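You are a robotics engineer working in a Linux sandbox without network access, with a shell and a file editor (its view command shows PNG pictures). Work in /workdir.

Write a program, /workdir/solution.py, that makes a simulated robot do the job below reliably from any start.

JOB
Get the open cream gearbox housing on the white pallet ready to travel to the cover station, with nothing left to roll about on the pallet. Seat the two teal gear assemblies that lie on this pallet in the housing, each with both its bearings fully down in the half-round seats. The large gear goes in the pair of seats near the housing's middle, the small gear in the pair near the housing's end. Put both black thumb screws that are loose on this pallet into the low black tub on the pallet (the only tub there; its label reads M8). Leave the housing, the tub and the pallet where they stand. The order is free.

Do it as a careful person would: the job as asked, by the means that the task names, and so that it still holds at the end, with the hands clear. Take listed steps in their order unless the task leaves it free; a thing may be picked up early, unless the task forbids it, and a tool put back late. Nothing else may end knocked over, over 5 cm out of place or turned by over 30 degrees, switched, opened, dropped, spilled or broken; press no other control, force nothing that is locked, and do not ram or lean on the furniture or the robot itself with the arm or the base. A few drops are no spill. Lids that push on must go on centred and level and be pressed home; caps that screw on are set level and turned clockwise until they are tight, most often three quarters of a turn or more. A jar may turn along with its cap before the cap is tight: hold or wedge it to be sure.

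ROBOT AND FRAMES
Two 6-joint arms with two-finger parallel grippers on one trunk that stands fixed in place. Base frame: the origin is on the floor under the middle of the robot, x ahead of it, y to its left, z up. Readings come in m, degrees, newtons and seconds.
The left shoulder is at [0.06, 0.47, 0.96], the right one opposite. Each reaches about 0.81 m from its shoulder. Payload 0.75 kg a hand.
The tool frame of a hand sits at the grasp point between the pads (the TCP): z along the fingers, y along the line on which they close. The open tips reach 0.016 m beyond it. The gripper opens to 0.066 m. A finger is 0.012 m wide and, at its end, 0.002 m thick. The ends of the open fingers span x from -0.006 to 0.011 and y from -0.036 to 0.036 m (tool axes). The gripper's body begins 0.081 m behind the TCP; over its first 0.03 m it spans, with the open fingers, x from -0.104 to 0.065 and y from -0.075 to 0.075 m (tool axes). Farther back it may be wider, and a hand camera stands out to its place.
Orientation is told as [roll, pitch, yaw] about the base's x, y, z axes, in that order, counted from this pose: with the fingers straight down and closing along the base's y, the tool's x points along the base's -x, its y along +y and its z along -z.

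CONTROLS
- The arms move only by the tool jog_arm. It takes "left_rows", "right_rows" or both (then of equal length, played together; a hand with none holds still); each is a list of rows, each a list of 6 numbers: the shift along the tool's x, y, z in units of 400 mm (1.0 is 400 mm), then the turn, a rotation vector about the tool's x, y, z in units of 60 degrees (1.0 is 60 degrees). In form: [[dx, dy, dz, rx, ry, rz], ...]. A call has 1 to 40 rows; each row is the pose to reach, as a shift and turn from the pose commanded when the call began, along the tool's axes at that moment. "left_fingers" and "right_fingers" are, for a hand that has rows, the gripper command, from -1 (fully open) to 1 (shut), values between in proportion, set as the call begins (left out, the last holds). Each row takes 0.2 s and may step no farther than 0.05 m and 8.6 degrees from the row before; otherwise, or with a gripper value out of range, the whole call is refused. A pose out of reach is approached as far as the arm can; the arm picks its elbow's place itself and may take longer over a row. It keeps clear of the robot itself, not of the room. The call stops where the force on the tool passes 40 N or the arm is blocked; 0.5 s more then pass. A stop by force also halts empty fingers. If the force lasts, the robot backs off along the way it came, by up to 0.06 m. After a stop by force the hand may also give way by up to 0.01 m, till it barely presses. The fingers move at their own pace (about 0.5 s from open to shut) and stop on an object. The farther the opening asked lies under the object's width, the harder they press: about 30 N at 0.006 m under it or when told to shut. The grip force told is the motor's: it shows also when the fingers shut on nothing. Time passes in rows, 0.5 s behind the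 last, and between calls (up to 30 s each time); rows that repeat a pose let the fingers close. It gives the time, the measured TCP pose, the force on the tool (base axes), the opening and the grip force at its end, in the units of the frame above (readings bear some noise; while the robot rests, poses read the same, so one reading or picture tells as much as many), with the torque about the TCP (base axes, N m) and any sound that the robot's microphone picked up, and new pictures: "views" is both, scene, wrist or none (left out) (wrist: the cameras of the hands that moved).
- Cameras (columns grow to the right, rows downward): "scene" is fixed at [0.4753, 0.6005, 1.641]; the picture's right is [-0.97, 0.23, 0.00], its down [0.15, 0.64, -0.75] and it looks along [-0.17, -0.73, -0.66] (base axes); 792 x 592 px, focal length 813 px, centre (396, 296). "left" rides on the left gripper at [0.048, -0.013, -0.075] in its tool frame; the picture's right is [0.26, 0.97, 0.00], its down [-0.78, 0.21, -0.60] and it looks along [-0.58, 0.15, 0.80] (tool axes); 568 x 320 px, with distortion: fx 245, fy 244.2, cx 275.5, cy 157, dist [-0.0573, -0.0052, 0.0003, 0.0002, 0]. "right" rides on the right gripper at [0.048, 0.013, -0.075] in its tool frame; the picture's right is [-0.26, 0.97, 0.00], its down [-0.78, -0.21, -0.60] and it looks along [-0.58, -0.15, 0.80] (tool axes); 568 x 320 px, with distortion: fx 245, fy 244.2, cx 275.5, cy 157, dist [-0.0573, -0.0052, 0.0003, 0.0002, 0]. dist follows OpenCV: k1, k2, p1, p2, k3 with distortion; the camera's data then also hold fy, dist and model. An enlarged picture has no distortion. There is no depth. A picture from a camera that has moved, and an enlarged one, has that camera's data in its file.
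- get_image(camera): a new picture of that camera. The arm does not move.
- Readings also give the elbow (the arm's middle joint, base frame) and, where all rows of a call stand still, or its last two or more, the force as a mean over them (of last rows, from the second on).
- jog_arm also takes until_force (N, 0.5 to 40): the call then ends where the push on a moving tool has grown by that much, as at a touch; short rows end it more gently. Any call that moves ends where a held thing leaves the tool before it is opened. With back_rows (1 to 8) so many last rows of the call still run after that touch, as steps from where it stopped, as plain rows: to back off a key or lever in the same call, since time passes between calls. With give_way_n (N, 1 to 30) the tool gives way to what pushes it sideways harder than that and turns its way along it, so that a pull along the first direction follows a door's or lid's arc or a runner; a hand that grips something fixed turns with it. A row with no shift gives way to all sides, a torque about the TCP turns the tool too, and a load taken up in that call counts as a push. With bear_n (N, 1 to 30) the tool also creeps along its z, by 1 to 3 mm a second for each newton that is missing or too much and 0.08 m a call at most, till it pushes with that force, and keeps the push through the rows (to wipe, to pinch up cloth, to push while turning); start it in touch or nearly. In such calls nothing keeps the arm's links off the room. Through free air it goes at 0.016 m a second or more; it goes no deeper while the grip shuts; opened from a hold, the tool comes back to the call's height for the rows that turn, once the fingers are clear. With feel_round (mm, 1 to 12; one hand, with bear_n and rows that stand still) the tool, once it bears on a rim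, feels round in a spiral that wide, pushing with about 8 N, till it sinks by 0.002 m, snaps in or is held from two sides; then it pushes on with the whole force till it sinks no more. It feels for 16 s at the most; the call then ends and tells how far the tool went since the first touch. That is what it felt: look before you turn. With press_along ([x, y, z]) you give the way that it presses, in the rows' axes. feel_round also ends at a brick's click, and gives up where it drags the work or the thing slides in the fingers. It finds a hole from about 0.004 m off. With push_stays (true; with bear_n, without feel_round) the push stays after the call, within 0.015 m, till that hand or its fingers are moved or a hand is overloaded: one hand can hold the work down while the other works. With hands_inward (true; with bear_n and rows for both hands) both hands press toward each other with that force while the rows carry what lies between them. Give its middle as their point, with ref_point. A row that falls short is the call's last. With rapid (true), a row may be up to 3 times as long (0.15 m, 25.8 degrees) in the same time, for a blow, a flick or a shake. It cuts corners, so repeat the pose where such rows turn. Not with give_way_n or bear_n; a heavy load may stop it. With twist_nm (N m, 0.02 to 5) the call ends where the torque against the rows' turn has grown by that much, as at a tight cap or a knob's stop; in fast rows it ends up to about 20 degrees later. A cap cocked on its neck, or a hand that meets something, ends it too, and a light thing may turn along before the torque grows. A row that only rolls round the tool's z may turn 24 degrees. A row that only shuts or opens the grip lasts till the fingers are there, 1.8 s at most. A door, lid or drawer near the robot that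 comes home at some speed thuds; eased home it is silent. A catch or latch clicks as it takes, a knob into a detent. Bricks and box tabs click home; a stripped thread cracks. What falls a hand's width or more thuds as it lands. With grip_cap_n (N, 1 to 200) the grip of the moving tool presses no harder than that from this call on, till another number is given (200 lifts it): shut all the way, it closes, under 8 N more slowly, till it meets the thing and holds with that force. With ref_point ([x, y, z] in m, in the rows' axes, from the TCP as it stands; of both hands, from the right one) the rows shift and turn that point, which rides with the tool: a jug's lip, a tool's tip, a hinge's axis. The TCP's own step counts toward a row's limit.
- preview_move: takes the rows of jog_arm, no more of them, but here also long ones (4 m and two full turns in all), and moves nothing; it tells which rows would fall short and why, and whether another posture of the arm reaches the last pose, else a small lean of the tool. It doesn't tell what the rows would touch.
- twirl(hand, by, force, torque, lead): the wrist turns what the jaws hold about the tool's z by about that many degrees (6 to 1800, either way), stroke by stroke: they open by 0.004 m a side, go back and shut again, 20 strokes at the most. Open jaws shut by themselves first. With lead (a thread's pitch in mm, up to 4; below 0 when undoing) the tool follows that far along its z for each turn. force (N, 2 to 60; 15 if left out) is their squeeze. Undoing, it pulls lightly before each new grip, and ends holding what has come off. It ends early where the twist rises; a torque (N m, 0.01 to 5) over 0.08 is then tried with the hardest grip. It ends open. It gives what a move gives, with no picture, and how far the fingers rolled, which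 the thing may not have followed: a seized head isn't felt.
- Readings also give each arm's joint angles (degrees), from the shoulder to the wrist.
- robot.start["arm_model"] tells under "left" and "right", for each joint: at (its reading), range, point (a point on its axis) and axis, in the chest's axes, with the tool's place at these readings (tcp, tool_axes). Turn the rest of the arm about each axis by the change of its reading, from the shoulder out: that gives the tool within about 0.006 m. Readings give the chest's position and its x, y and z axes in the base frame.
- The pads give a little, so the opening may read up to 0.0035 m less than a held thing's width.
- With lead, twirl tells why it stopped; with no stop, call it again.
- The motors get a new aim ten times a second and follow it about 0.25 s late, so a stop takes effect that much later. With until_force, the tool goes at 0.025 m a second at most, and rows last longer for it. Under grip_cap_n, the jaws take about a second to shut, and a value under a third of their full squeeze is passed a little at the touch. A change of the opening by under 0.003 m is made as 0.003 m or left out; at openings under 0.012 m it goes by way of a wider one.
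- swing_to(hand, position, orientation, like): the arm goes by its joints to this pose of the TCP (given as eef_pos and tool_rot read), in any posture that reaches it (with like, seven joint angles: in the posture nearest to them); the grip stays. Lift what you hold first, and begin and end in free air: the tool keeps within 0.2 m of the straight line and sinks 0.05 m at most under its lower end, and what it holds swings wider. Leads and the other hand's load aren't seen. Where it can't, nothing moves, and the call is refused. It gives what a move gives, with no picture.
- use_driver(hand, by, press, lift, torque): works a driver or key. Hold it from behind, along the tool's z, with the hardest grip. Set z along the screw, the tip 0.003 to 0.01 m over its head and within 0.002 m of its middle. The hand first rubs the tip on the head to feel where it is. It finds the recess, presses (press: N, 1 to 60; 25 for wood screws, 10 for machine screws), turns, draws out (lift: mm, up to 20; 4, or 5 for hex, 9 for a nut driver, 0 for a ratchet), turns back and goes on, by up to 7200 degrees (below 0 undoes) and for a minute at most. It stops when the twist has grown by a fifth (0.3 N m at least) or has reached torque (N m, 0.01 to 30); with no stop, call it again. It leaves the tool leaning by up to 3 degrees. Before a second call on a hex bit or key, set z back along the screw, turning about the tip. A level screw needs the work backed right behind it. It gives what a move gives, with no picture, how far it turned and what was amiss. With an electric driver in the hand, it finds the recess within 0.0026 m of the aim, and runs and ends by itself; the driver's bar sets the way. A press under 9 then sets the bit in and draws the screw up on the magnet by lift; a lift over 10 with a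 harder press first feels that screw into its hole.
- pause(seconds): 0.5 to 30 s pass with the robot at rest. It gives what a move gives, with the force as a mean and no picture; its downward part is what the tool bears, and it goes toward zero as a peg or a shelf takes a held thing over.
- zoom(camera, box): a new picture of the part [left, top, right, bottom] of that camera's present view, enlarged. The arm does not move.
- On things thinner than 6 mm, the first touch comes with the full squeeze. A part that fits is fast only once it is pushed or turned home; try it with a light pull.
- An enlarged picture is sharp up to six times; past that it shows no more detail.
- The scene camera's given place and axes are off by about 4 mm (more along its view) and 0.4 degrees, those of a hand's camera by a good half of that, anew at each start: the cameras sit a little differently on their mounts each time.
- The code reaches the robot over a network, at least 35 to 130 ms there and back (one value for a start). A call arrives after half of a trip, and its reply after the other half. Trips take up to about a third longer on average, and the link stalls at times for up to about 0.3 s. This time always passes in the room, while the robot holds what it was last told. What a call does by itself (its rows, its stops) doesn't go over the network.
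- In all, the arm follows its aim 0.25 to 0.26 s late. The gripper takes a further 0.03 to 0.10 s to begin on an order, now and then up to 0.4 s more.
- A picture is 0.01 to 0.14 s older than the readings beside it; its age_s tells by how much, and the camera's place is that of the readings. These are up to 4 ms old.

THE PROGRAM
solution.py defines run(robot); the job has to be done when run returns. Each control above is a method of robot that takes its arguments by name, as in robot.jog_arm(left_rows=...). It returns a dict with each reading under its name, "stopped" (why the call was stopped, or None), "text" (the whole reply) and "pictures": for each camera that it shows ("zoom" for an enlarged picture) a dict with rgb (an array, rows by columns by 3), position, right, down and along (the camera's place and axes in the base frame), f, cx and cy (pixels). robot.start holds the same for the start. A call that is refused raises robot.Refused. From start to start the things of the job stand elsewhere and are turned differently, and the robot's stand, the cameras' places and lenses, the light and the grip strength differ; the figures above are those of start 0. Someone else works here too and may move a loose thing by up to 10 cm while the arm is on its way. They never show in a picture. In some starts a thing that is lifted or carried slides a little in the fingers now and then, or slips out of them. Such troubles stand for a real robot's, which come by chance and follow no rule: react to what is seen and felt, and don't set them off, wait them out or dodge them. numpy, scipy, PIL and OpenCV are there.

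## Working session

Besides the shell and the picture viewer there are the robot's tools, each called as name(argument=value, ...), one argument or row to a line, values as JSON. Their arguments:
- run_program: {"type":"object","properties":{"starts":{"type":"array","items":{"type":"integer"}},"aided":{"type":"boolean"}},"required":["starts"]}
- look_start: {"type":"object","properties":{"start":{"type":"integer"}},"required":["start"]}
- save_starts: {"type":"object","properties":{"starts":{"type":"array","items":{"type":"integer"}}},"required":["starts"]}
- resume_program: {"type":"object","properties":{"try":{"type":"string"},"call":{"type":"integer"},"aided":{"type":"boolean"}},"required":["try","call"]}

Start 0 reads:
time_s: 0.0
left_eef_pos: [0.2553, 0.1393, 1.1599]
left_tool_rot: [0.6, 0.2, 0.0]
left_ft_force: [0.5, 0.6, -1.0]
left_torque: [-0.02, 0.02, 0.01]
left_finger_gap: 0.0661
left_gripper_force: 0.0
left_joint angles: [59.5, 9.6, 0.0, 58.1, 0.0, 112.9, 59.4]
left_elbow: [0.1151, 0.376, 1.246]
right_eef_pos: [0.277, -0.0861, 1.1595]
right_tool_rot: [-0.5, 0.4, 0.1]
right_ft_force: [-0.1, -1.1, -0.1]
right_torque: [0.01, 0.0, 0.0]
right_finger_gap: 0.0661
right_gripper_force: 0.1
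right_joint angles: [60.5, 26.8, 0.0, 31.3, 0.2, 122.5, 60.4]
right_elbow: [0.153, -0.306, 1.201]
chest position: [0.0, -0.0001, 0.9599]
chest axes: [[1.0, 0.0, 0.0], [0.0, 1.0, 0.0], [0.0, 0.0, 1.0]]
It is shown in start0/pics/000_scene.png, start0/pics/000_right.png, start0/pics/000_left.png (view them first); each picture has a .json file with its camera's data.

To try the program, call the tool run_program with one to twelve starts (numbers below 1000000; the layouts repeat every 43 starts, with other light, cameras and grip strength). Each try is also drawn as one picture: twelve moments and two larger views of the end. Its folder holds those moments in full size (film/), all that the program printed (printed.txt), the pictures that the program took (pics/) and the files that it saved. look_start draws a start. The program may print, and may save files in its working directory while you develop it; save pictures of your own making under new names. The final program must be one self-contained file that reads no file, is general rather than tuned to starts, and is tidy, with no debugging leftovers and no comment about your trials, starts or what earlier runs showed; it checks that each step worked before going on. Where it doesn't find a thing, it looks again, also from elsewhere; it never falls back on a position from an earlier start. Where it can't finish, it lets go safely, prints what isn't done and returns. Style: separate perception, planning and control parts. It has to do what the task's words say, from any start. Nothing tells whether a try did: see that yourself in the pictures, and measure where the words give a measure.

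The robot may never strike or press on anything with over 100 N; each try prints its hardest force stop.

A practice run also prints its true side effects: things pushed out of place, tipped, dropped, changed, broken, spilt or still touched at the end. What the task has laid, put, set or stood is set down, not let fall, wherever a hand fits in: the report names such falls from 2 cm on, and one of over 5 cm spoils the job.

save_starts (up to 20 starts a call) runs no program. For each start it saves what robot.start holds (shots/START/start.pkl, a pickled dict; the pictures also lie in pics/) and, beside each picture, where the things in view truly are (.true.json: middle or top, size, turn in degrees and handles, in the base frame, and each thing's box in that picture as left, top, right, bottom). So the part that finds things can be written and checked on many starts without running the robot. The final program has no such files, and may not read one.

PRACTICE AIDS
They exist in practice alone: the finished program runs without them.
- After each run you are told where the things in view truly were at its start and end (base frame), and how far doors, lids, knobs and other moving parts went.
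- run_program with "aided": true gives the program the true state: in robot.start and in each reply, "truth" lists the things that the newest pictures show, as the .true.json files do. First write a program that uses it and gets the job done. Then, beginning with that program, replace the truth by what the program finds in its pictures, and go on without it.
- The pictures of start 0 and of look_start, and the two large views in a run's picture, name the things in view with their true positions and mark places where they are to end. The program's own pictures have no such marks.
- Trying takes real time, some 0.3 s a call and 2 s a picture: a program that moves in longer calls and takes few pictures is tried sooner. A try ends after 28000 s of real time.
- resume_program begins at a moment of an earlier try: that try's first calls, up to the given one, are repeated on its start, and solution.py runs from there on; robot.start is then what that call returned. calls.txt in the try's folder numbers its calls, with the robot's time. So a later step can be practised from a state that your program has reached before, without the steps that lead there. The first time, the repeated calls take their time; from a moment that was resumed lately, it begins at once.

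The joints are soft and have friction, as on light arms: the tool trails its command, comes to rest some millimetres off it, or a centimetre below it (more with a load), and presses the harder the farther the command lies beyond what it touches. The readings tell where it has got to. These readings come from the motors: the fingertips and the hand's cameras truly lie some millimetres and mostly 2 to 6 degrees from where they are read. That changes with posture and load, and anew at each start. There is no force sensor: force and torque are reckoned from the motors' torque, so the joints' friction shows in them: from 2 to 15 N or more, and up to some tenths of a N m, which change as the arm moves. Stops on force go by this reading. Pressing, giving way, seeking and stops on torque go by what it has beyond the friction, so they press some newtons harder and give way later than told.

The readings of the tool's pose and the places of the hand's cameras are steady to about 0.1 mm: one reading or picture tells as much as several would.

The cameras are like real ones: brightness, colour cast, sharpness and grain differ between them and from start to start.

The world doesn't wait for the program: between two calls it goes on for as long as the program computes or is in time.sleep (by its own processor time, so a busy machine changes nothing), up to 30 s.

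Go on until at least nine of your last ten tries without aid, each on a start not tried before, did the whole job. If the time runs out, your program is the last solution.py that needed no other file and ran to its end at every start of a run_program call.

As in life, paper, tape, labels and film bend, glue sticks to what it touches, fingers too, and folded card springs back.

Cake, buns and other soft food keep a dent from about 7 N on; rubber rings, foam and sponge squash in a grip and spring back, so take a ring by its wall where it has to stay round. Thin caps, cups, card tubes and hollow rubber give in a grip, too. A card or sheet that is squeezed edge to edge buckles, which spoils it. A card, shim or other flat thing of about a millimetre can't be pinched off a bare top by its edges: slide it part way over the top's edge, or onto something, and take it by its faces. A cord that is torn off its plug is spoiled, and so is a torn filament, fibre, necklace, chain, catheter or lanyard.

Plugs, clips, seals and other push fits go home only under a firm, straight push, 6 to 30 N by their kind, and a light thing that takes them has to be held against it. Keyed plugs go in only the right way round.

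```bash
cd /workdir; ls -laR . | head -50; cat start0/pics/*.json; nproc; free -g; python3 -c "import cv2, numpy, scipy; print(cv2.__version__, numpy.__version__, scipy.__version__)"; python3 --version
```

```text
.:
total 16
drwxr-xr-x  4 agent agent 4096 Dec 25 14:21 .
drwxr-xr-x 22 root  root  4096 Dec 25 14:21 ..
drwxr-xr-x  2 agent agent 4096 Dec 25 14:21 pics
drwxr-xr-x  3 agent agent 4096 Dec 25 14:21 start0

./pics:
total 8
drwxr-xr-x 2 agent agent 4096 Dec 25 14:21 .
drwxr-xr-x 4 agent agent 4096 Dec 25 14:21 ..

./start0:
total 12
drwxr-xr-x 3 agent agent 4096 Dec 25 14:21 .
drwxr-xr-x 4 agent agent 4096 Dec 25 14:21 ..
drwxr-xr-x 2 agent agent 4096 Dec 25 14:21 pics

./start0/pics:
total 1240
drwxr-xr-x 2 agent agent   4096 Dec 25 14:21 .
drwxr-xr-x 3 agent agent   4096 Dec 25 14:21 ..
-rw-r--r-- 1 agent agent    275 Jan  1  1970 000_left.json
-rw-r--r-- 1 agent agent 318453 Jan  1  1970 000_left.png
-rw-r--r-- 1 agent agent    277 Jan  1  1970 000_right.json
-rw-r--r-- 1 agent agent 271589 Jan  1  1970 000_right.png
-rw-r--r-- 1 agent agent    194 Jan  1  1970 000_scene.json
-rw-r--r-- 1 agent agent 653453 Jan  1  1970 000_scene.png
{"position": [0.2077, 0.1252, 1.2358], "right": [-0.2553, 0.9668, 0.0095], "down": [0.778, 0.1996, 0.5956], "along": [0.574, 0.1594, -0.8032], "f": 245.0, "cx": 275.5, "cy": 157.0, "fy": 244.2, "dist": [-0.0573, -0.0052, 0.0003, 0.0002, 0], "model": "radial", "age_s": 0.031}{"position": [0.2294, -0.074, 1.2346], "right": [0.2541, 0.9671, -0.0102], "down": [0.7802, -0.1987, 0.593], "along": [0.5715, -0.1586, -0.8051], "f": 245.0, "cx": 275.5, "cy": 157.0, "fy": 244.2, "dist": [-0.0573, -0.0052, 0.0003, 0.0002, 0], "model": "radial", "age_s": 0.03}{"position": [0.4753, 0.6005, 1.641], "right": [-0.9726, 0.2327, 0.0], "down": [0.154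, 0.6438, -0.7495], "along": [-0.1744, -0.729, -0.662], "f": 813.3, "cx": 396.0, "cy": 296.0, "age_s": 0.038}2
               total        used        free      shared  buff/cache   available
Mem:               3           0           3           0           0           3
Swap:              0           0           0
4.12.0 2.3.5 1.16.1
Python 3.13.15
```

View /workdir/start0/pics/000_scene.png

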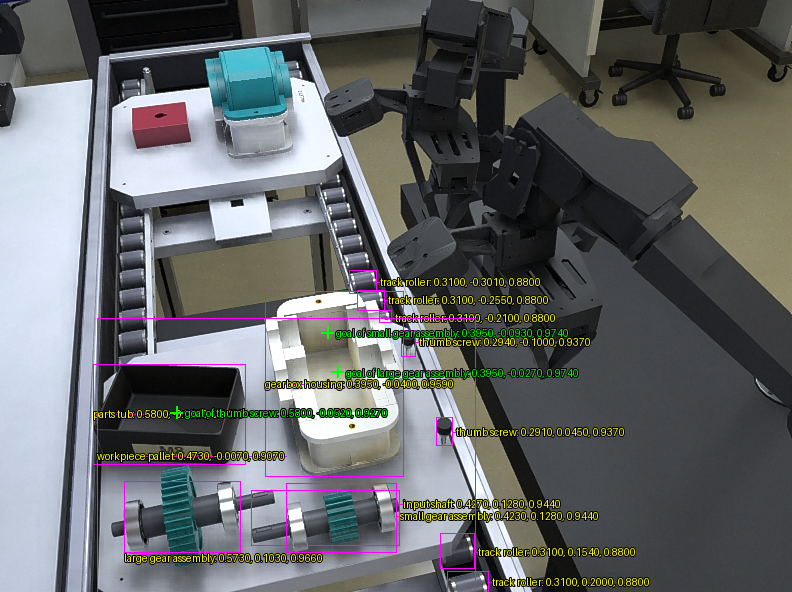

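View /workdir/start0/pics/000_right.png

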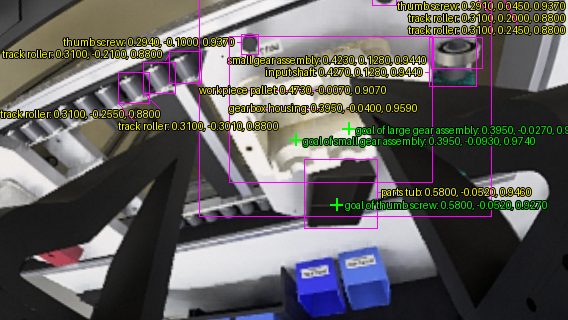

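View /workdir/start0/pics/000_left.png

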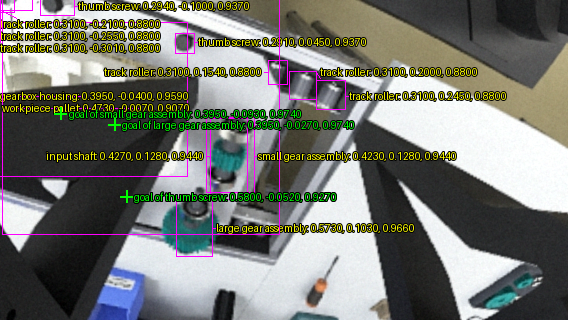

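save_starts(
  starts=[0,1,2,3,4,5,6,7,8,9,10,11,12,13,14,15,16,17,18,19],
)

```text
shots/0: start.pkl, pics/000_scene.true.json, pics/000_right.true.json, pics/000_left.true.json
shots/1: start.pkl, pics/000_scene.true.json, pics/000_right.true.json, pics/000_left.true.json
shots/2: start.pkl, pics/000_scene.true.json, pics/000_right.true.json, pics/000_left.true.json
shots/3: start.pkl, pics/000_scene.true.json, pics/000_right.true.json, pics/000_left.true.json
shots/4: start.pkl, pics/000_scene.true.json, pics/000_right.true.json, pics/000_left.true.json
shots/5: start.pkl, pics/000_scene.true.json, pics/000_right.true.json, pics/000_left.true.json
shots/6: start.pkl, pics/000_scene.true.json, pics/000_right.true.json, pics/000_left.true.json
shots/7: start.pkl, pics/000_scene.true.json, pics/000_right.true.json, pics/000_left.true.json
shots/8: start.pkl, pics/000_scene.true.json, pics/000_right.true.json, pics/000_left.true.json
shots/9: start.pkl, pics/000_scene.true.json, pics/000_right.true.json, pics/000_left.true.json
shots/10: start.pkl, pics/000_scene.true.json, pics/000_right.true.json, pics/000_left.true.json
shots/11: start.pkl, pics/000_scene.true.json, pics/000_right.true.json, pics/000_left.true.json
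shots/12: start.pkl, pics/000_scene.true.json, pics/000_right.true.json, pics/000_left.true.json
shots/13: start.pkl, pics/000_scene.true.json, pics/000_right.true.json, pics/000_left.true.json
shots/14: start.pkl, pics/000_scene.true.json, pics/000_right.true.json, pics/000_left.true.json
shots/15: start.pkl, pics/000_scene.true.json, pics/000_right.true.json, pics/000_left.true.json
shots/16: start.pkl, pics/000_scene.true.json, pics/000_right.true.json, pics/000_left.true.json
shots/17: start.pkl, pics/000_scene.true.json, pics/000_right.true.json, pics/000_left.true.json
shots/18: start.pkl, pics/000_scene.true.json, pics/000_right.true.json, pics/000_left.true.json
shots/19: start.pkl, pics/000_scene.true.json, pics/000_right.true.json, pics/000_left.true.json
```

```bash
cd /workdir; ls -la shots/0 shots/0/pics; cat shots/0/pics/000_scene.true.json; echo; python3 -c "
import pickle
s=pickle.load(open('shots/0/start.pkl','rb'))
for k,v in s.items():
    if k=='pictures':
        for c,p in v.items():
            print(c,{a:(b if a!='rgb' else b.shape) for a,b in p.items()})
    else: print(k,repr(v))
"
```

```text
shots/0:
total 2456
drwxr-xr-x  3 agent agent    4096 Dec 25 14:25 .
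drwxr-xr-x 22 agent agent    4096 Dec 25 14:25 ..
drwxr-xr-x  2 agent agent    4096 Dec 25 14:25 pics
-rw-r--r--  1 agent agent 2501992 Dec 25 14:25 start.pkl

shots/0/pics:
total 1208
drwxr-xr-x 2 agent agent   4096 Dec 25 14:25 .
drwxr-xr-x 3 agent agent   4096 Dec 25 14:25 ..
-rw-r--r-- 1 agent agent    275 Jan  1  1970 000_left.json
-rw-r--r-- 1 agent agent 303249 Jan  1  1970 000_left.png
-rw-r--r-- 1 agent agent   2850 Jan  1  1970 000_left.true.json
-rw-r--r-- 1 agent agent    277 Jan  1  1970 000_right.json
-rw-r--r-- 1 agent agent 246965 Jan  1  1970 000_right.png
-rw-r--r-- 1 agent agent   2830 Jan  1  1970 000_right.true.json
-rw-r--r-- 1 agent agent    194 Jan  1  1970 000_scene.json
-rw-r--r-- 1 agent agent 643793 Jan  1  1970 000_scene.png
-rw-r--r-- 1 agent agent   2871 Jan  1  1970 000_scene.true.json
{"time_s": 0.0, "things": [{"name": "small gear assembly", "centre": [0.423, 0.128, 0.944], "size": [0.102, 0.047, 0.047], "yaw": 180.0, "tilt": 0, "foot_top_z": [0.921, 0.968], "box": [286, 483, 396, 552]}, {"name": "near housing's input seat", "top": [0.395, -0.093, 0.974], "size": [0.106, 0.048], "yaw": 180.0}, {"name": "large gear assembly", "centre": [0.573, 0.103, 0.966], "size": [0.102, 0.047, 0.047], "yaw": 180.0, "tilt": 0, "foot_top_z": [0.943, 0.99], "box": [124, 481, 240, 552]}, {"name": "near housing's output seat", "top": [0.395, -0.027, 0.974], "size": [0.106, 0.048], "yaw": 180.0}, {"name": "thumb screw", "centre": [0.291, 0.045, 0.937], "size": [0.018, 0.018, 0.034], "yaw": -170.0, "tilt": 0, "foot_top_z": [0.92, 0.954], "box": [436, 417, 452, 445]}, {"name": "parts tub", "centre": [0.58, -0.052, 0.946], "size": [0.14, 0.1, 0.052], "yaw": 163.0, "tilt": 0, "foot_top_z": [0.92, 0.972], "box": [93, 364, 245, 464]}, {"name": "thumb screw", "centre":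 [0.294, -0.1, 0.937], "size": [0.018, 0.018, 0.034], "yaw": 118.0, "tilt": 0, "foot_top_z": [0.92, 0.954], "box": [401, 330, 415, 356]}, {"name": "gearbox housing", "centre": [0.395, -0.04, 0.959], "size": [0.134, 0.221, 0.078], "yaw": 180.0, "tilt": 0, "foot_top_z": [0.92, 0.998], "box": [265, 291, 403, 476]}, {"name": "input shaft", "centre": [0.427, 0.128, 0.944], "handles": [[0.501, 0.128, 0.944]], "moves": "turns", "axis": [-1.0, 0.0, 0.0], "pivot": [0.423, 0.128, 0.944], "now": -0.0, "shut_open": [0.0, 360.0], "box": [251, 490, 399, 545]}, {"name": "track roller", "centre": [0.31, 0.154, 0.88], "moves": "turns", "axis": [-1.0, 0.0, 0.0], "pivot": [0.31, 0.154, 0.88], "now": 0.0, "shut_open": [0.0, 360.0], "box": [440, 533, 474, 568]}, {"name": "track roller", "centre": [0.31, 0.2, 0.88], "moves": "turns", "axis": [-1.0, 0.0, 0.0], "pivot": [0.31, 0.2, 0.88], "now": 0.0, "shut_open": [0.0, 360.0], "box": [447, 571, 488, 592]}, {"name": "track roller", "centre": [0.31, 0.245, 0.88], "moves": "turns", "axis": [-1.0, 0.0, 0.0], "pivot": [0.31, 0.245, 0.88], "now": 0.0, "shut_open": [0.0, 360.0]}, {"name": "track roller", "centre": [0.31, -0.21, 0.88], "moves": "turns", "axis": [-1.0, 0.0, 0.0], "pivot": [0.31, -0.21, 0.88], "now": 0.0, "shut_open": [0.0, 360.0], "box": [379, 310, 391, 322]}, {"name": "workpiece pallet", "centre": [0.473, -0.007, 0.907], "size": [0.382, 0.35, 0.026], "yaw": 180.0, "tilt": 0, "foot_top_z": [0.894, 0.92], "box": [97, 318, 475, 592]}, {"name": "track roller", "centre": [0.31, -0.255, 0.88], "moves": "turns", "axis": [-1.0, 0.0, 0.0], "pivot": [0.31, -0.255, 0.88], "now": 0.0, "shut_open": [0.0, 360.0], "box": [357, 290, 384, 310]}, {"name": "track roller", "centre": [0.31, -0.301, 0.88], "moves": "turns", "axis": [-1.0, 0.0, 0.0], "pivot":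 [0.31, -0.301, 0.88], "now": 0.0, "shut_open": [0.0, 360.0], "box": [349, 270, 376, 293]}]}
stopped None
text 'time_s: 0.0\nleft_eef_pos: [0.2553, 0.1393, 1.1599]\nleft_tool_rot: [0.6, 0.2, 0.0]\nleft_ft_force: [0.5, 0.6, -1.0]\nleft_torque: [-0.02, 0.02, 0.01]\nleft_finger_gap: 0.0661\nleft_gripper_force: 0.0\nleft_joint angles: [59.5, 9.6, 0.0, 58.1, 0.0, 112.9, 59.4]\nleft_elbow: [0.1151, 0.376, 1.246]\nright_eef_pos: [0.277, -0.0861, 1.1595]\nright_tool_rot: [-0.5, 0.4, 0.1]\nright_ft_force: [-0.1, -1.1, -0.1]\nright_torque: [0.01, 0.0, 0.0]\nright_finger_gap: 0.0661\nright_gripper_force: 0.1\nright_joint angles: [60.5, 26.8, 0.0, 31.3, 0.2, 122.5, 60.4]\nright_elbow: [0.153, -0.306, 1.201]\nchest position: [0.0, -0.0001, 0.9599]\nchest axes: [[1.0, 0.0, 0.0], [0.0, 1.0, 0.0], [0.0, 0.0, 1.0]]'
time_s 0.0
left_eef_pos [0.2553, 0.1393, 1.1599]
left_tool_rot [0.6, 0.2, 0.0]
left_ft_force [0.5, 0.6, -1.0]
left_torque [-0.02, 0.02, 0.01]
left_finger_gap 0.0661
left_gripper_force 0.0
left_joint angles [59.5, 9.6, 0.0, 58.1, 0.0, 112.9, 59.4]
left_elbow [0.1151, 0.376, 1.246]
right_eef_pos [0.277, -0.0861, 1.1595]
right_tool_rot [-0.5, 0.4, 0.1]
right_ft_force [-0.1, -1.1, -0.1]
right_torque [0.01, 0.0, 0.0]
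right_finger_gap 0.0661
right_gripper_force 0.1
right_joint angles [60.5, 26.8, 0.0, 31.3, 0.2, 122.5, 60.4]
right_elbow [0.153, -0.306, 1.201]
chest position [0.0, -0.0001, 0.9599]
chest axes [[1.0, 0.0, 0.0], [0.0, 1.0, 0.0], [0.0, 0.0, 1.0]]
scene {'position': array([0.4753, 0.6005, 1.641 ]), 'right': array([-0.9726,  0.2327,  0.    ]), 'down': array([ 0.154 ,  0.6438, -0.7495]), 'along': array([-0.1744, -0.729 , -0.662 ]), 'f': 813.3, 'cx': 396.0, 'cy': 296.0, 'age_s': 0.038, 'rgb': (592, 792, 3)}
right {'position': array([ 0.2294, -0.074 ,  1.2346]), 'right': array([ 0.2541,  0.9671, -0.0102]), 'down': array([ 0.7802, -0.1987,  0.593 ]), 'along': array([ 0.5715, -0.1586, -0.8051]), 'f': 245.0, 'cx': 275.5, 'cy': 157.0, 'fy': 244.2, 'dist': array([-0.0573, -0.0052,  0.0003,  0.0002,  0.    ]), 'model': 'radial', 'age_s': 0.03, 'rgb': (320, 568, 3)}
left {'position': array([0.2077, 0.1252, 1.2358]), 'right': array([-0.2553,  0.9668,  0.0095]), 'down': array([0.778 , 0.1996, 0.5956]), 'along': array([ 0.574 ,  0.1594, -0.8032]), 'f': 245.0, 'cx': 275.5, 'cy': 157.0, 'fy': 244.2, 'dist': array([-0.0573, -0.0052,  0.0003,  0.0002,  0.    ]), 'model': 'radial', 'age_s': 0.031, 'rgb': (320, 568, 3)}
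arm_model {'left': {'at': [59.49, 9.57, 0.0, 58.14, -0.05, 112.92, 59.38], 'range': [[-175.0, 175.0], [-104.0, 70.0], [0.0, 0.0], [2.0, 178.0], [-175.0, 175.0], [-105.0, 126.0], [-175.0, 175.0]], 'point': [[0.06, 0.47, -0.048], [0.06, 0.47, 0.0], [0.06, 0.47, 0.0], [0.1151, 0.3764, 0.2859], [0.2091, 0.217, 0.3618], [0.256, 0.1373, 0.3997], [0.2555, 0.1383, 0.295]], 'axis': [[0.0, 0.0, -1.0], [0.8616, 0.5077, 0.0], [0.0, 0.0, 0.0], [0.8616, 0.5077, 0.0], [-0.4697, 0.7971, -0.3794], [0.8614, 0.5079, 0.0008], [0.0048, -0.0097, 0.9999]], 'slides': [False, False, False, False, False, False, False], 'tcp': [0.2552, 0.1392, 0.2], 'tool_axes': [[-1.0, 0.0007, 0.0041], [0.0008, 1.0, 0.0097], [-0.004, 0.0097, -0.9999]]}, 'right': {'at': [60.47, 26.8, 0.0, 31.3, 0.19, 122.53, 60.41], 'range': [[-175.0, 175.0], [-104.0, 70.0], [0.0, 0.0], [2.0, 178.0], [-175.0, 175.0], [-105.0, 126.0], [-175.0, 175.0]], 'point': [[0.06, -0.47, -0.0481], [0.06, -0.47, 0.0], [0.06, -0.47, 0.0], [0.1529, -0.3061, 0.2409], [0.2365, -0.1583, 0.3466], [0.2784, -0.0845, 0.3995], [0.2776, -0.0853, 0.2947]], 'axis': [[0.0, 0.0, 1.0], [-0.8701, 0.4929, 0.0], [0.0, 0.0, 0.0], [-0.8701, 0.4929, 0.0], [0.4184, 0.7387, 0.5285], [-0.871, 0.4913, 0.0029], [-0.0079, -0.0081, -0.9999]], 'slides': [False, False, False, False, False, False, False], 'tcp': [0.2769, -0.0861, 0.1997], 'tool_axes': [[-1.0, -0.0019, 0.0071], [-0.002, 1.0, -0.0081], [-0.0071, -0.0081, -0.9999]]}}
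```

save_starts(
  starts=[20,21,22,23,24,25,26,27,28,29,30,31],
)

```text
shots/20: start.pkl, pics/000_scene.true.json, pics/000_right.true.json, pics/000_left.true.json
shots/21: start.pkl, pics/000_scene.true.json, pics/000_right.true.json, pics/000_left.true.json
shots/22: start.pkl, pics/000_scene.true.json, pics/000_right.true.json, pics/000_left.true.json
shots/23: start.pkl, pics/000_scene.true.json, pics/000_right.true.json, pics/000_left.true.json
shots/24: start.pkl, pics/000_scene.true.json, pics/000_right.true.json, pics/000_left.true.json
shots/25: start.pkl, pics/000_scene.true.json, pics/000_right.true.json, pics/000_left.true.json
shots/26: start.pkl, pics/000_scene.true.json, pics/000_right.true.json, pics/000_left.true.json
shots/27: start.pkl, pics/000_scene.true.json, pics/000_right.true.json, pics/000_left.true.json
shots/28: start.pkl, pics/000_scene.true.json, pics/000_right.true.json, pics/000_left.true.json
shots/29: start.pkl, pics/000_scene.true.json, pics/000_right.true.json, pics/000_left.true.json
shots/30: start.pkl, pics/000_scene.true.json, pics/000_right.true.json, pics/000_left.true.json
shots/31: start.pkl, pics/000_scene.true.json, pics/000_right.true.json, pics/000_left.true.json
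```

```bash
cd /workdir; mkdir -p dev; cat > dev/tab.py <<'E'
import json,pickle,glob,numpy as np
for i in range(32):
    th={}
    s=pickle.load(open(f'shots/{i}/start.pkl','rb'))
    L=[]
    for c in ['scene','left','right']:
        for t in json.load(open(f'shots/{i}/pics/000_{c}.true.json'))['things']:
            if t['name'] in('track roller',):continue
            k=(t['name'],tuple(t.get('centre',t.get('top'))))
            if k not in th: th[k]=t
    print('==',i,'cam',s['pictures']['scene']['position'],s['pictures']['scene']['along'],s['pictures']['scene']['f'],'L',s['left_eef_pos'],'R',s['right_eef_pos'],s['chest position'])
    for k in sorted(th):
        t=th[k]
        print('   ',k[0],k[1],t.get('size'),t.get('yaw'),t.get('tilt'),t.get('foot_top_z'), t.get('handles',''))
E
python3 dev/tab.py | head -150
```

```text
== 0 cam [0.4753 0.6005 1.641 ] [-0.1744 -0.729  -0.662 ] 813.3 L [0.2553, 0.1393, 1.1599] R [0.277, -0.0861, 1.1595] [0.0, -0.0001, 0.9599]
    gearbox housing (0.395, -0.04, 0.959) [0.134, 0.221, 0.078] 180.0 0 [0.92, 0.998] 
    input shaft (0.427, 0.128, 0.944) None None None None [[0.501, 0.128, 0.944]]
    large gear assembly (0.573, 0.103, 0.966) [0.102, 0.047, 0.047] 180.0 0 [0.943, 0.99] 
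    near housing's input seat (0.395, -0.093, 0.974) [0.106, 0.048] 180.0 None None 
    near housing's output seat (0.395, -0.027, 0.974) [0.106, 0.048] 180.0 None None 
    parts tub (0.58, -0.052, 0.946) [0.14, 0.1, 0.052] 163.0 0 [0.92, 0.972] 
    small gear assembly (0.423, 0.128, 0.944) [0.102, 0.047, 0.047] 180.0 0 [0.921, 0.968] 
    thumb screw (0.291, 0.045, 0.937) [0.018, 0.018, 0.034] -170.0 0 [0.92, 0.954] 
    thumb screw (0.294, -0.1, 0.937) [0.018, 0.018, 0.034] 118.0 0 [0.92, 0.954] 
    workpiece pallet (0.473, -0.007, 0.907) [0.382, 0.35, 0.026] 180.0 0 [0.894, 0.92] 
== 1 cam [1.0198 0.4847 1.8934] [-0.58   -0.3973 -0.7112] 813.3 L [0.2751, 0.0946, 1.1589] R [0.2762, -0.0907, 1.1594] [-0.0001, 0.0, 0.9601]
    gearbox housing (0.395, -0.04, 0.959) [0.134, 0.221, 0.078] 180.0 0 [0.92, 0.998] 
    input shaft (0.427, 0.128, 0.944) None None None None [[0.501, 0.128, 0.944]]
    large gear assembly (0.573, 0.103, 0.966) [0.102, 0.047, 0.047] 180.0 0 [0.943, 0.99] 
    near housing's input seat (0.395, -0.093, 0.974) [0.106, 0.048] 180.0 None None 
    near housing's output seat (0.395, -0.027, 0.974) [0.106, 0.048] 180.0 None None 
    parts tub (0.564, -0.025, 0.946) [0.14, 0.1, 0.052] 74.0 0 [0.92, 0.972] 
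    small gear assembly (0.423, 0.128, 0.944) [0.102, 0.047, 0.047] 180.0 0 [0.921, 0.968] 
    thumb screw (0.29, -0.12, 0.937) [0.018, 0.018, 0.034] 71.0 0 [0.92, 0.954] 
    thumb screw (0.303, 0.092, 0.937) [0.018, 0.018, 0.034] 170.0 0 [0.92, 0.954] 
    workpiece pallet (0.473, -0.007, 0.907) [0.382, 0.35, 0.026] 180.0 0 [0.894, 0.92] 
== 2 cam [0.0365 0.7191 1.8389] [ 0.2672 -0.5349 -0.8015] 540.4 L [0.2578, 0.6531, 1.1526] R [0.2581, -0.1325, 1.16] [-0.0001, -0.0, 0.96]
    gearbox housing (0.495, -0.041, 0.959) [0.134, 0.221, 0.078] 180.0 0 [0.92, 0.998] 
    large gear assembly (0.673, 0.102, 0.966) [0.102, 0.047, 0.047] 180.0 0 [0.943, 0.99] 
    near housing's input seat (0.495, -0.093, 0.974) [0.106, 0.048] 180.0 None None 
    near housing's output seat (0.495, -0.027, 0.974) [0.106, 0.048] 180.0 None None 
    parts tub (0.677, -0.064, 0.946) [0.14, 0.1, 0.052] 100.0 0 [0.92, 0.972] 
    small gear assembly (0.523, 0.127, 0.944) [0.102, 0.047, 0.047] 180.0 0 [0.921, 0.968] 
    thumb screw (0.392, -0.149, 0.937) [0.018, 0.018, 0.034] 13.0 0 [0.92, 0.954] 
    thumb screw (0.427, 0.107, 0.937) [0.018, 0.018, 0.034] 134.0 0 [0.92, 0.954] 
    workpiece pallet (0.573, -0.008, 0.907) [0.382, 0.35, 0.026] 180.0 0 [0.894, 0.92] 
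== 3 cam [1.0835 0.7306 1.7102] [-0.5783 -0.5952 -0.5579] 813.3 L [0.2699, 0.1075, 1.1599] R [0.2775, -0.0852, 1.1606] [0.0, -0.0001, 0.9601]
    gearbox housing (0.497, -0.016, 0.959) [0.134, 0.221, 0.078] -177.0 0 [0.92, 0.998] 
    input shaft (0.477, 0.177, 0.944) None None None None [[0.551, 0.177, 0.944]]
    large gear assembly (0.623, 0.152, 0.966) [0.102, 0.047, 0.047] 180.0 0 [0.943, 0.99] 
    near housing's input seat (0.499, -0.068, 0.974) [0.106, 0.048] -177.0 None None 
    near housing's output seat (0.496, -0.002, 0.974) [0.106, 0.048] -177.0 None None 
    parts tub (0.642, -0.042, 0.946) [0.14, 0.1, 0.052] -94.0 0 [0.92, 0.972] 
    small gear assembly (0.473, 0.177, 0.944) [0.102, 0.047, 0.047] 180.0 0 [0.921, 0.968] 
    thumb screw (0.35, -0.074, 0.937) [0.018, 0.018, 0.034] 162.0 0 [0.92, 0.954] 
    thumb screw (0.353, 0.105, 0.937) [0.018, 0.018, 0.034] -111.0 0 [0.92, 0.954] 
== 4 cam [ 0.4276 -0.4983  1.7275] [-0.16    0.5908 -0.7908] 813.3 L [0.2635, 0.1222, 1.1596] R [0.2711, -0.1035, 1.1593] [-0.0002, -0.0002, 0.96]
    gearbox housing (0.395, -0.04, 0.959) [0.134, 0.221, 0.078] 180.0 0 [0.92, 0.998] 
    input shaft (0.427, 0.128, 0.944) None None None None [[0.501, 0.128, 0.944]]
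    large gear assembly (0.573, 0.103, 0.966) [0.102, 0.047, 0.047] 180.0 0 [0.943, 0.99] 
    near housing's input seat (0.395, -0.093, 0.974) [0.106, 0.048] 180.0 None None 
    near housing's output seat (0.395, -0.027, 0.974) [0.106, 0.048] 180.0 None None 
    parts tub (0.56, -0.101, 0.946) [0.14, 0.1, 0.052] -4.0 0 [0.92, 0.972] 
    small gear assembly (0.423, 0.128, 0.944) [0.102, 0.047, 0.047] 180.0 0 [0.921, 0.968] 
    thumb screw (0.292, -0.119, 0.937) [0.018, 0.018, 0.034] -91.0 0 [0.92, 0.954] 
    thumb screw (0.301, 0.019, 0.937) [0.018, 0.018, 0.034] 160.0 0 [0.92, 0.954] 
    workpiece pallet (0.473, -0.007, 0.907) [0.382, 0.35, 0.026] 180.0 0 [0.894, 0.92] 
== 5 cam [0.5441 0.4459 1.7317] [-0.2362 -0.548  -0.8025] 767.5 L [0.2617, 0.1255, 1.1799] R [0.2662, -0.1141, 1.1591] [-0.0001, 0.0001, 0.96]
    gearbox housing (0.395, -0.041, 0.959) [0.134, 0.221, 0.078] 180.0 0 [0.92, 0.998] 
    input shaft (0.427, 0.127, 0.944) None None None None [[0.501, 0.127, 0.944]]
    large gear assembly (0.573, 0.102, 0.966) [0.102, 0.047, 0.047] 180.0 0 [0.943, 0.99] 
    near housing's input seat (0.395, -0.093, 0.974) [0.106, 0.048] 180.0 None None 
    near housing's output seat (0.395, -0.027, 0.974) [0.106, 0.048] 180.0 None None 
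    parts tub (0.554, -0.107, 0.946) [0.14, 0.1, 0.052] 57.0 0 [0.92, 0.972] 
    small gear assembly (0.423, 0.127, 0.944) [0.102, 0.047, 0.047] 180.0 0 [0.921, 0.968] 
    thumb screw (0.291, -0.117, 0.937) [0.018, 0.018, 0.034] -108.0 0 [0.92, 0.954] 
    thumb screw (0.346, 0.111, 0.937) [0.018, 0.018, 0.034] 106.0 0 [0.92, 0.954] 
    workpiece pallet (0.473, -0.008, 0.907) [0.382, 0.35, 0.026] 180.0 0 [0.894, 0.92] 
== 6 cam [ 0.0649 -0.7489  1.6682] [ 0.2504  0.7383 -0.6263] 774.2 L [0.2543, 0.1392, 1.1594] R [0.3005, -0.4701, 1.1586] [0.0001, 0.0, 0.9599]
    gearbox cover (0.464, -0.668, 1.029) [0.134, 0.221, 0.062] -180.0 0 [0.998, 1.06] 
    gearbox housing (0.445, 0.01, 0.959) [0.134, 0.221, 0.078] 180.0 0 [0.92, 0.998] 
    input shaft (0.477, 0.178, 0.944) None None None None [[0.551, 0.178, 0.944]]
    large gear assembly (0.623, 0.153, 0.966) [0.102, 0.047, 0.047] 180.0 0 [0.943, 0.99] 
    near housing's input seat (0.445, -0.043, 0.974) [0.106, 0.048] 180.0 None None 
    near housing's output seat (0.445, 0.023, 0.974) [0.106, 0.048] 180.0 None None 
    parts tub (0.611, 0.034, 0.946) [0.14, 0.1, 0.052] 177.0 0 [0.92, 0.972] 
    small gear assembly (0.473, 0.178, 0.944) [0.102, 0.047, 0.047] 180.0 0 [0.921, 0.968] 
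    thumb screw (0.346, 0.136, 0.937) [0.018, 0.018, 0.034] 66.0 0 [0.92, 0.954] 
    thumb screw (0.351, -0.089, 0.937) [0.018, 0.018, 0.034] 3.0 0 [0.92, 0.954] 
== 7 cam [0.6391 0.5335 1.6048] [-0.3455 -0.6623 -0.6648] 754.8 L [0.2694, 0.1086, 1.159] R [0.262, -0.1247, 1.1607] [0.0002, 0.0, 0.9601]
    gearbox housing (0.395, -0.041, 0.959) [0.134, 0.221, 0.078] 180.0 0 [0.92, 0.998] 
    input shaft (0.427, 0.127, 0.944) None None None None [[0.501, 0.127, 0.944]]
    large gear assembly (0.573, 0.102, 0.966) [0.102, 0.047, 0.047] 180.0 0 [0.943, 0.99] 
    near housing's input seat (0.395, -0.093, 0.974) [0.106, 0.048] 180.0 None None 
    near housing's output seat (0.395, -0.027, 0.974) [0.106, 0.048] 180.0 None None 
    parts tub (0.557, -0.146, 0.946) [0.14, 0.1, 0.052] 180.0 0 [0.92, 0.972] 
    small gear assembly (0.423, 0.127, 0.944) [0.102, 0.047, 0.047] 180.0 0 [0.921, 0.968] 
    thumb screw (0.299, 0.058, 0.937) [0.018, 0.018, 0.034] -24.0 0 [0.92, 0.954] 
    thumb screw (0.302, -0.108, 0.937) [0.018, 0.018, 0.034] 148.0 0 [0.92, 0.954] 
== 8 cam [ 0.5454 -0.4227  1.7651] [-0.2667  0.4886 -0.8307] 793.1 L [0.2608, 0.1278, 1.16] R [0.2729, -0.0991, 1.1598] [-0.0, 0.0, 0.9601]
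    gearbox housing (0.395, -0.041, 0.959) [0.134, 0.221, 0.078] 180.0 0 [0.92, 0.998] 
    input shaft (0.427, 0.127, 0.944) None None None None [[0.501, 0.127, 0.944]]
    large gear assembly (0.573, 0.102, 0.966) [0.102, 0.047, 0.047] 180.0 0 [0.943, 0.99] 
    near housing's input seat (0.395, -0.093, 0.974) [0.106, 0.048] 180.0 None None 
    near housing's output seat (0.395, -0.027, 0.974) [0.106, 0.048] 180.0 None None 
    parts tub (0.575, -0.102, 0.946) [0.14, 0.1, 0.052] -19.0 0 [0.92, 0.972] 
    small gear assembly (0.423, 0.127, 0.944) [0.102, 0.047, 0.047] 180.0 0 [0.921, 0.968] 
    thumb screw (0.297, -0.099, 0.937) [0.018, 0.018, 0.034] 138.0 0 [0.92, 0.954] 
    thumb screw (0.315, 0.095, 0.937) [0.018, 0.018, 0.034] 60.0 0 [0.92, 0.954] 
    workpiece pallet (0.473, -0.008, 0.907) [0.382, 0.35, 0.026] 180.0 0 [0.894, 0.92] 
== 9 cam [ 0.8269 -0.6199  1.9397] [-0.423   0.544  -0.7247] 813.3 L [0.2614, 0.1272, 1.1595] R [0.2713, -0.1029, 1.1592] [-0.0, -0.0001, 0.9602]
    gearbox housing (0.395, -0.04, 0.959) [0.134, 0.221, 0.078] 180.0 0 [0.92, 0.998] 
    input shaft (0.427, 0.128, 0.944) None None None None [[0.501, 0.128, 0.944]]
    large gear assembly (0.573, 0.103, 0.966) [0.102, 0.047, 0.047] 180.0 0 [0.943, 0.99] 
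    near housing's input seat (0.395, -0.093, 0.974) [0.106, 0.048] 180.0 None None 
    near housing's output seat (0.395, -0.027, 0.974) [0.106, 0.048] 180.0 None None 
    parts tub (0.584, 0.003, 0.946) [0.14, 0.1, 0.052] 3.0 0 [0.92, 0.972] 
    small gear assembly (0.423, 0.128, 0.944) [0.102, 0.047, 0.047] 180.0 0 [0.921, 0.968] 
    thumb screw (0.292, 0.029, 0.937) [0.018, 0.018, 0.034] 51.0 0 [0.92, 0.954] 
    thumb screw (0.301, -0.09, 0.937) [0.018, 0.018, 0.034] 29.0 0 [0.92, 0.954] 
    workpiece pallet (0.473, -0.007, 0.907) [0.382, 0.35, 0.026] 180.0 0 [0.894, 0.92] 
== 10 cam [0.5329 0.5682 1.6299] [-0.2003 -0.7204 -0.6641] 812.1 L [0.267, 0.1154, 1.1603] R [0.2688, -0.1086, 1.1606] [-0.0001, -0.0001, 0.96]
    gearbox housing (0.397, -0.093, 0.959) [0.134, 0.221, 0.078] 1.0 0 [0.92, 0.998] 
    input shaft (0.427, 0.127, 0.944) None None None None [[0.501, 0.127, 0.944]]
    large gear assembly (0.573, 0.102, 0.966) [0.102, 0.047, 0.047] 180.0 0 [0.943, 0.99] 
    near housing's input seat (0.396, -0.04, 0.974) [0.106, 0.048] 1.0 None None 
    near housing's output seat (0.397, -0.106, 0.974) [0.106, 0.048] 1.0 None None 
    parts tub (0.577, -0.087, 0.946) [0.14, 0.1, 0.052] 36.0 0 [0.92, 0.972] 
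    small gear assembly (0.423, 0.127, 0.944) [0.102, 0.047, 0.047] 180.0 0 [0.921, 0.968] 
    thumb screw (0.301, -0.049, 0.937) [0.018, 0.018, 0.034] 28.0 0 [0.92, 0.954] 
    thumb screw (0.328, 0.12, 0.937) [0.018, 0.018, 0.034] -98.0 0 [0.92, 0.954] 
== 11 cam [ 0.5674 -0.4136  1.7535] [-0.2814  0.4806 -0.8306] 771.3 L [0.2665, 0.1161, 1.1603] R [0.2574, -0.1331, 1.161] [-0.0, -0.0, 0.9598]
    gearbox housing (0.434, -0.056, 0.959) [0.134, 0.221, 0.078] 9.0 0 [0.92, 0.998] 
    input shaft (0.427, 0.127, 0.944) None None None None [[0.501, 0.127, 0.944]]
    large gear assembly (0.573, 0.102, 0.966) [0.102, 0.047, 0.047] 180.0 0 [0.943, 0.99] 
    near housing's input seat (0.426, -0.004, 0.974) [0.106, 0.048] 9.0 None None 
    near housing's output seat (0.436, -0.069, 0.974) [0.106, 0.048] 9.0 None None 
    parts tub (0.589, -0.087, 0.946) [0.14, 0.1, 0.052] 93.0 0 [0.92, 0.972] 
    small gear assembly (0.423, 0.127, 0.944) [0.102, 0.047, 0.047] 180.0 0 [0.921, 0.968] 
    thumb screw (0.291, -0.072, 0.937) [0.018, 0.018, 0.034] -79.0 0 [0.92, 0.954] 
    thumb screw (0.318, 0.017, 0.937) [0.018, 0.018, 0.034] -7.0 0 [0.92, 0.954] 
== 12 cam [ 0.0102 -0.7568  1.6535] [ 0.2921  0.7483 -0.5956] 799.9 L [0.281, 0.2166, 1.1614] R [0.3007, -0.4699, 1.1586] [-0.0001, -0.0001, 0.9599]
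    gearbox cover (0.414, -0.618, 1.029) [0.134, 0.221, 0.062] -180.0 0 [0.998, 1.06] 
    gearbox housing (0.404, 0.03, 0.959) [0.134, 0.221, 0.078] -176.0 0 [0.92, 0.998] 
    gearbox housing (0.414, -0.618, 0.959) [0.134, 0.221, 0.078] 180.0 0 [0.92, 0.998] 
    input shaft (0.427, 0.228, 0.944) None None None None [[0.501, 0.228, 0.944]]
    large gear assembly (0.573, 0.203, 0.966) [0.102, 0.047, 0.047] 180.0 0 [0.943, 0.99] 
    near housing's input seat (0.407, -0.022, 0.974) [0.106, 0.048] -176.0 None None 
    near housing's output seat (0.403, 0.044, 0.974) [0.106, 0.048] -176.0 None None 
    parts tub (0.574, 0.004, 0.946) [0.14, 0.1, 0.052] -114.0 0 [0.92, 0.972] 
    small gear assembly (0.423, 0.228, 0.944) [0.102, 0.047, 0.047] 180.0 0 [0.921, 0.968] 
    thumb screw (0.292, 0.031, 0.937) [0.018, 0.018, 0.034] 113.0 0 [0.92, 0.954] 
    thumb screw (0.368, 0.172, 0.937) [0.018, 0.018, 0.034] -67.0 0 [0.92, 0.954] 
== 13 cam [0.351  0.4457 1.7864] [-0.0496 -0.5821 -0.8116] 656.4 L [0.2623, 0.1245, 1.1591] R [0.3008, -0.4701, 1.1586] [0.0001, -0.0002, 0.9602]
    gearbox cover (0.414, -0.668, 1.029) [0.134, 0.221, 0.062] -180.0 0 [0.998, 1.06] 
    gearbox housing (0.395, 0.01, 0.959) [0.134, 0.221, 0.078] 180.0 0 [0.92, 0.998] 
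    gearbox housing (0.414, -0.668, 0.959) [0.134, 0.221, 0.078] 180.0 0 [0.92, 0.998] 
    input shaft (0.427, 0.178, 0.944) None None None None [[0.501, 0.178, 0.944]]
    large gear assembly (0.573, 0.153, 0.966) [0.102, 0.047, 0.047] 180.0 0 [0.943, 0.99] 
    near housing's input seat (0.395, -0.043, 0.974) [0.106, 0.048] 180.0 None None 
    near housing's output seat (0.395, 0.023, 0.974) [0.106, 0.048] 180.0 None None 
    parts tub (0.563, -0.048, 0.946) [0.14, 0.1, 0.052] 144.0 0 [0.92, 0.972] 
    small gear assembly (0.423, 0.178, 0.944) [0.102, 0.047, 0.047] 180.0 0 [0.921, 0.968] 
    thumb screw (0.299, 0.012, 0.937) [0.018, 0.018, 0.034] -63.0 0 [0.92, 0.954] Traceback (most recent call last):
  File "/workdir/dev/tab.py", line 14, in <module>
    print('   ',k[0],k[1],t.get('size'),t.get('yaw'),t.get('tilt'),t.get('foot_top_z'), t.get('handles',''))
    ~~~~~^^^^^^^^^^^^^^^^^^^^^^^^^^^^^^^^^^^^^^^^^^^^^^^^^^^^^^^^^^^^^^^^^^^^^^^^^^^^^^^^^^^^^^^^^^^^^^^^^^^
BrokenPipeError: [Errno 32] Broken pipe
```

```bash
cd /workdir; cat > dev/mont.py <<'E'
import sys,cv2,numpy as np
def mont(ims,cols,scale=1):
    ims=[cv2.resize(i,None,fx=scale,fy=scale,interpolation=cv2.INTER_AREA if scale<1 else cv2.INTER_CUBIC) for i in ims]
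    h=max(i.shape[0] for i in ims);w=max(i.shape[1] for i in ims)
    rows=(len(ims)+cols-1)//cols
    o=np.zeros((rows*h,cols*w,3),np.uint8)
    for k,i in enumerate(ims):
        o[k//cols*h:k//cols*h+i.shape[0],k%cols*w:k%cols*w+i.shape[1]]=i
    return o
if __name__=='__main__':
    out=sys.argv[1];cols=int(sys.argv[2]);sc=float(sys.argv[3])
    cv2.imwrite(out,mont([cv2.imread(f) for f in sys.argv[4:]],cols,sc))
E
python3 dev/mont.py dev/m1.png 3 0.8 shots/{0,1,2,3,4,5,6,7,8}/pics/000_scene.png
```

```text
(no output)
```

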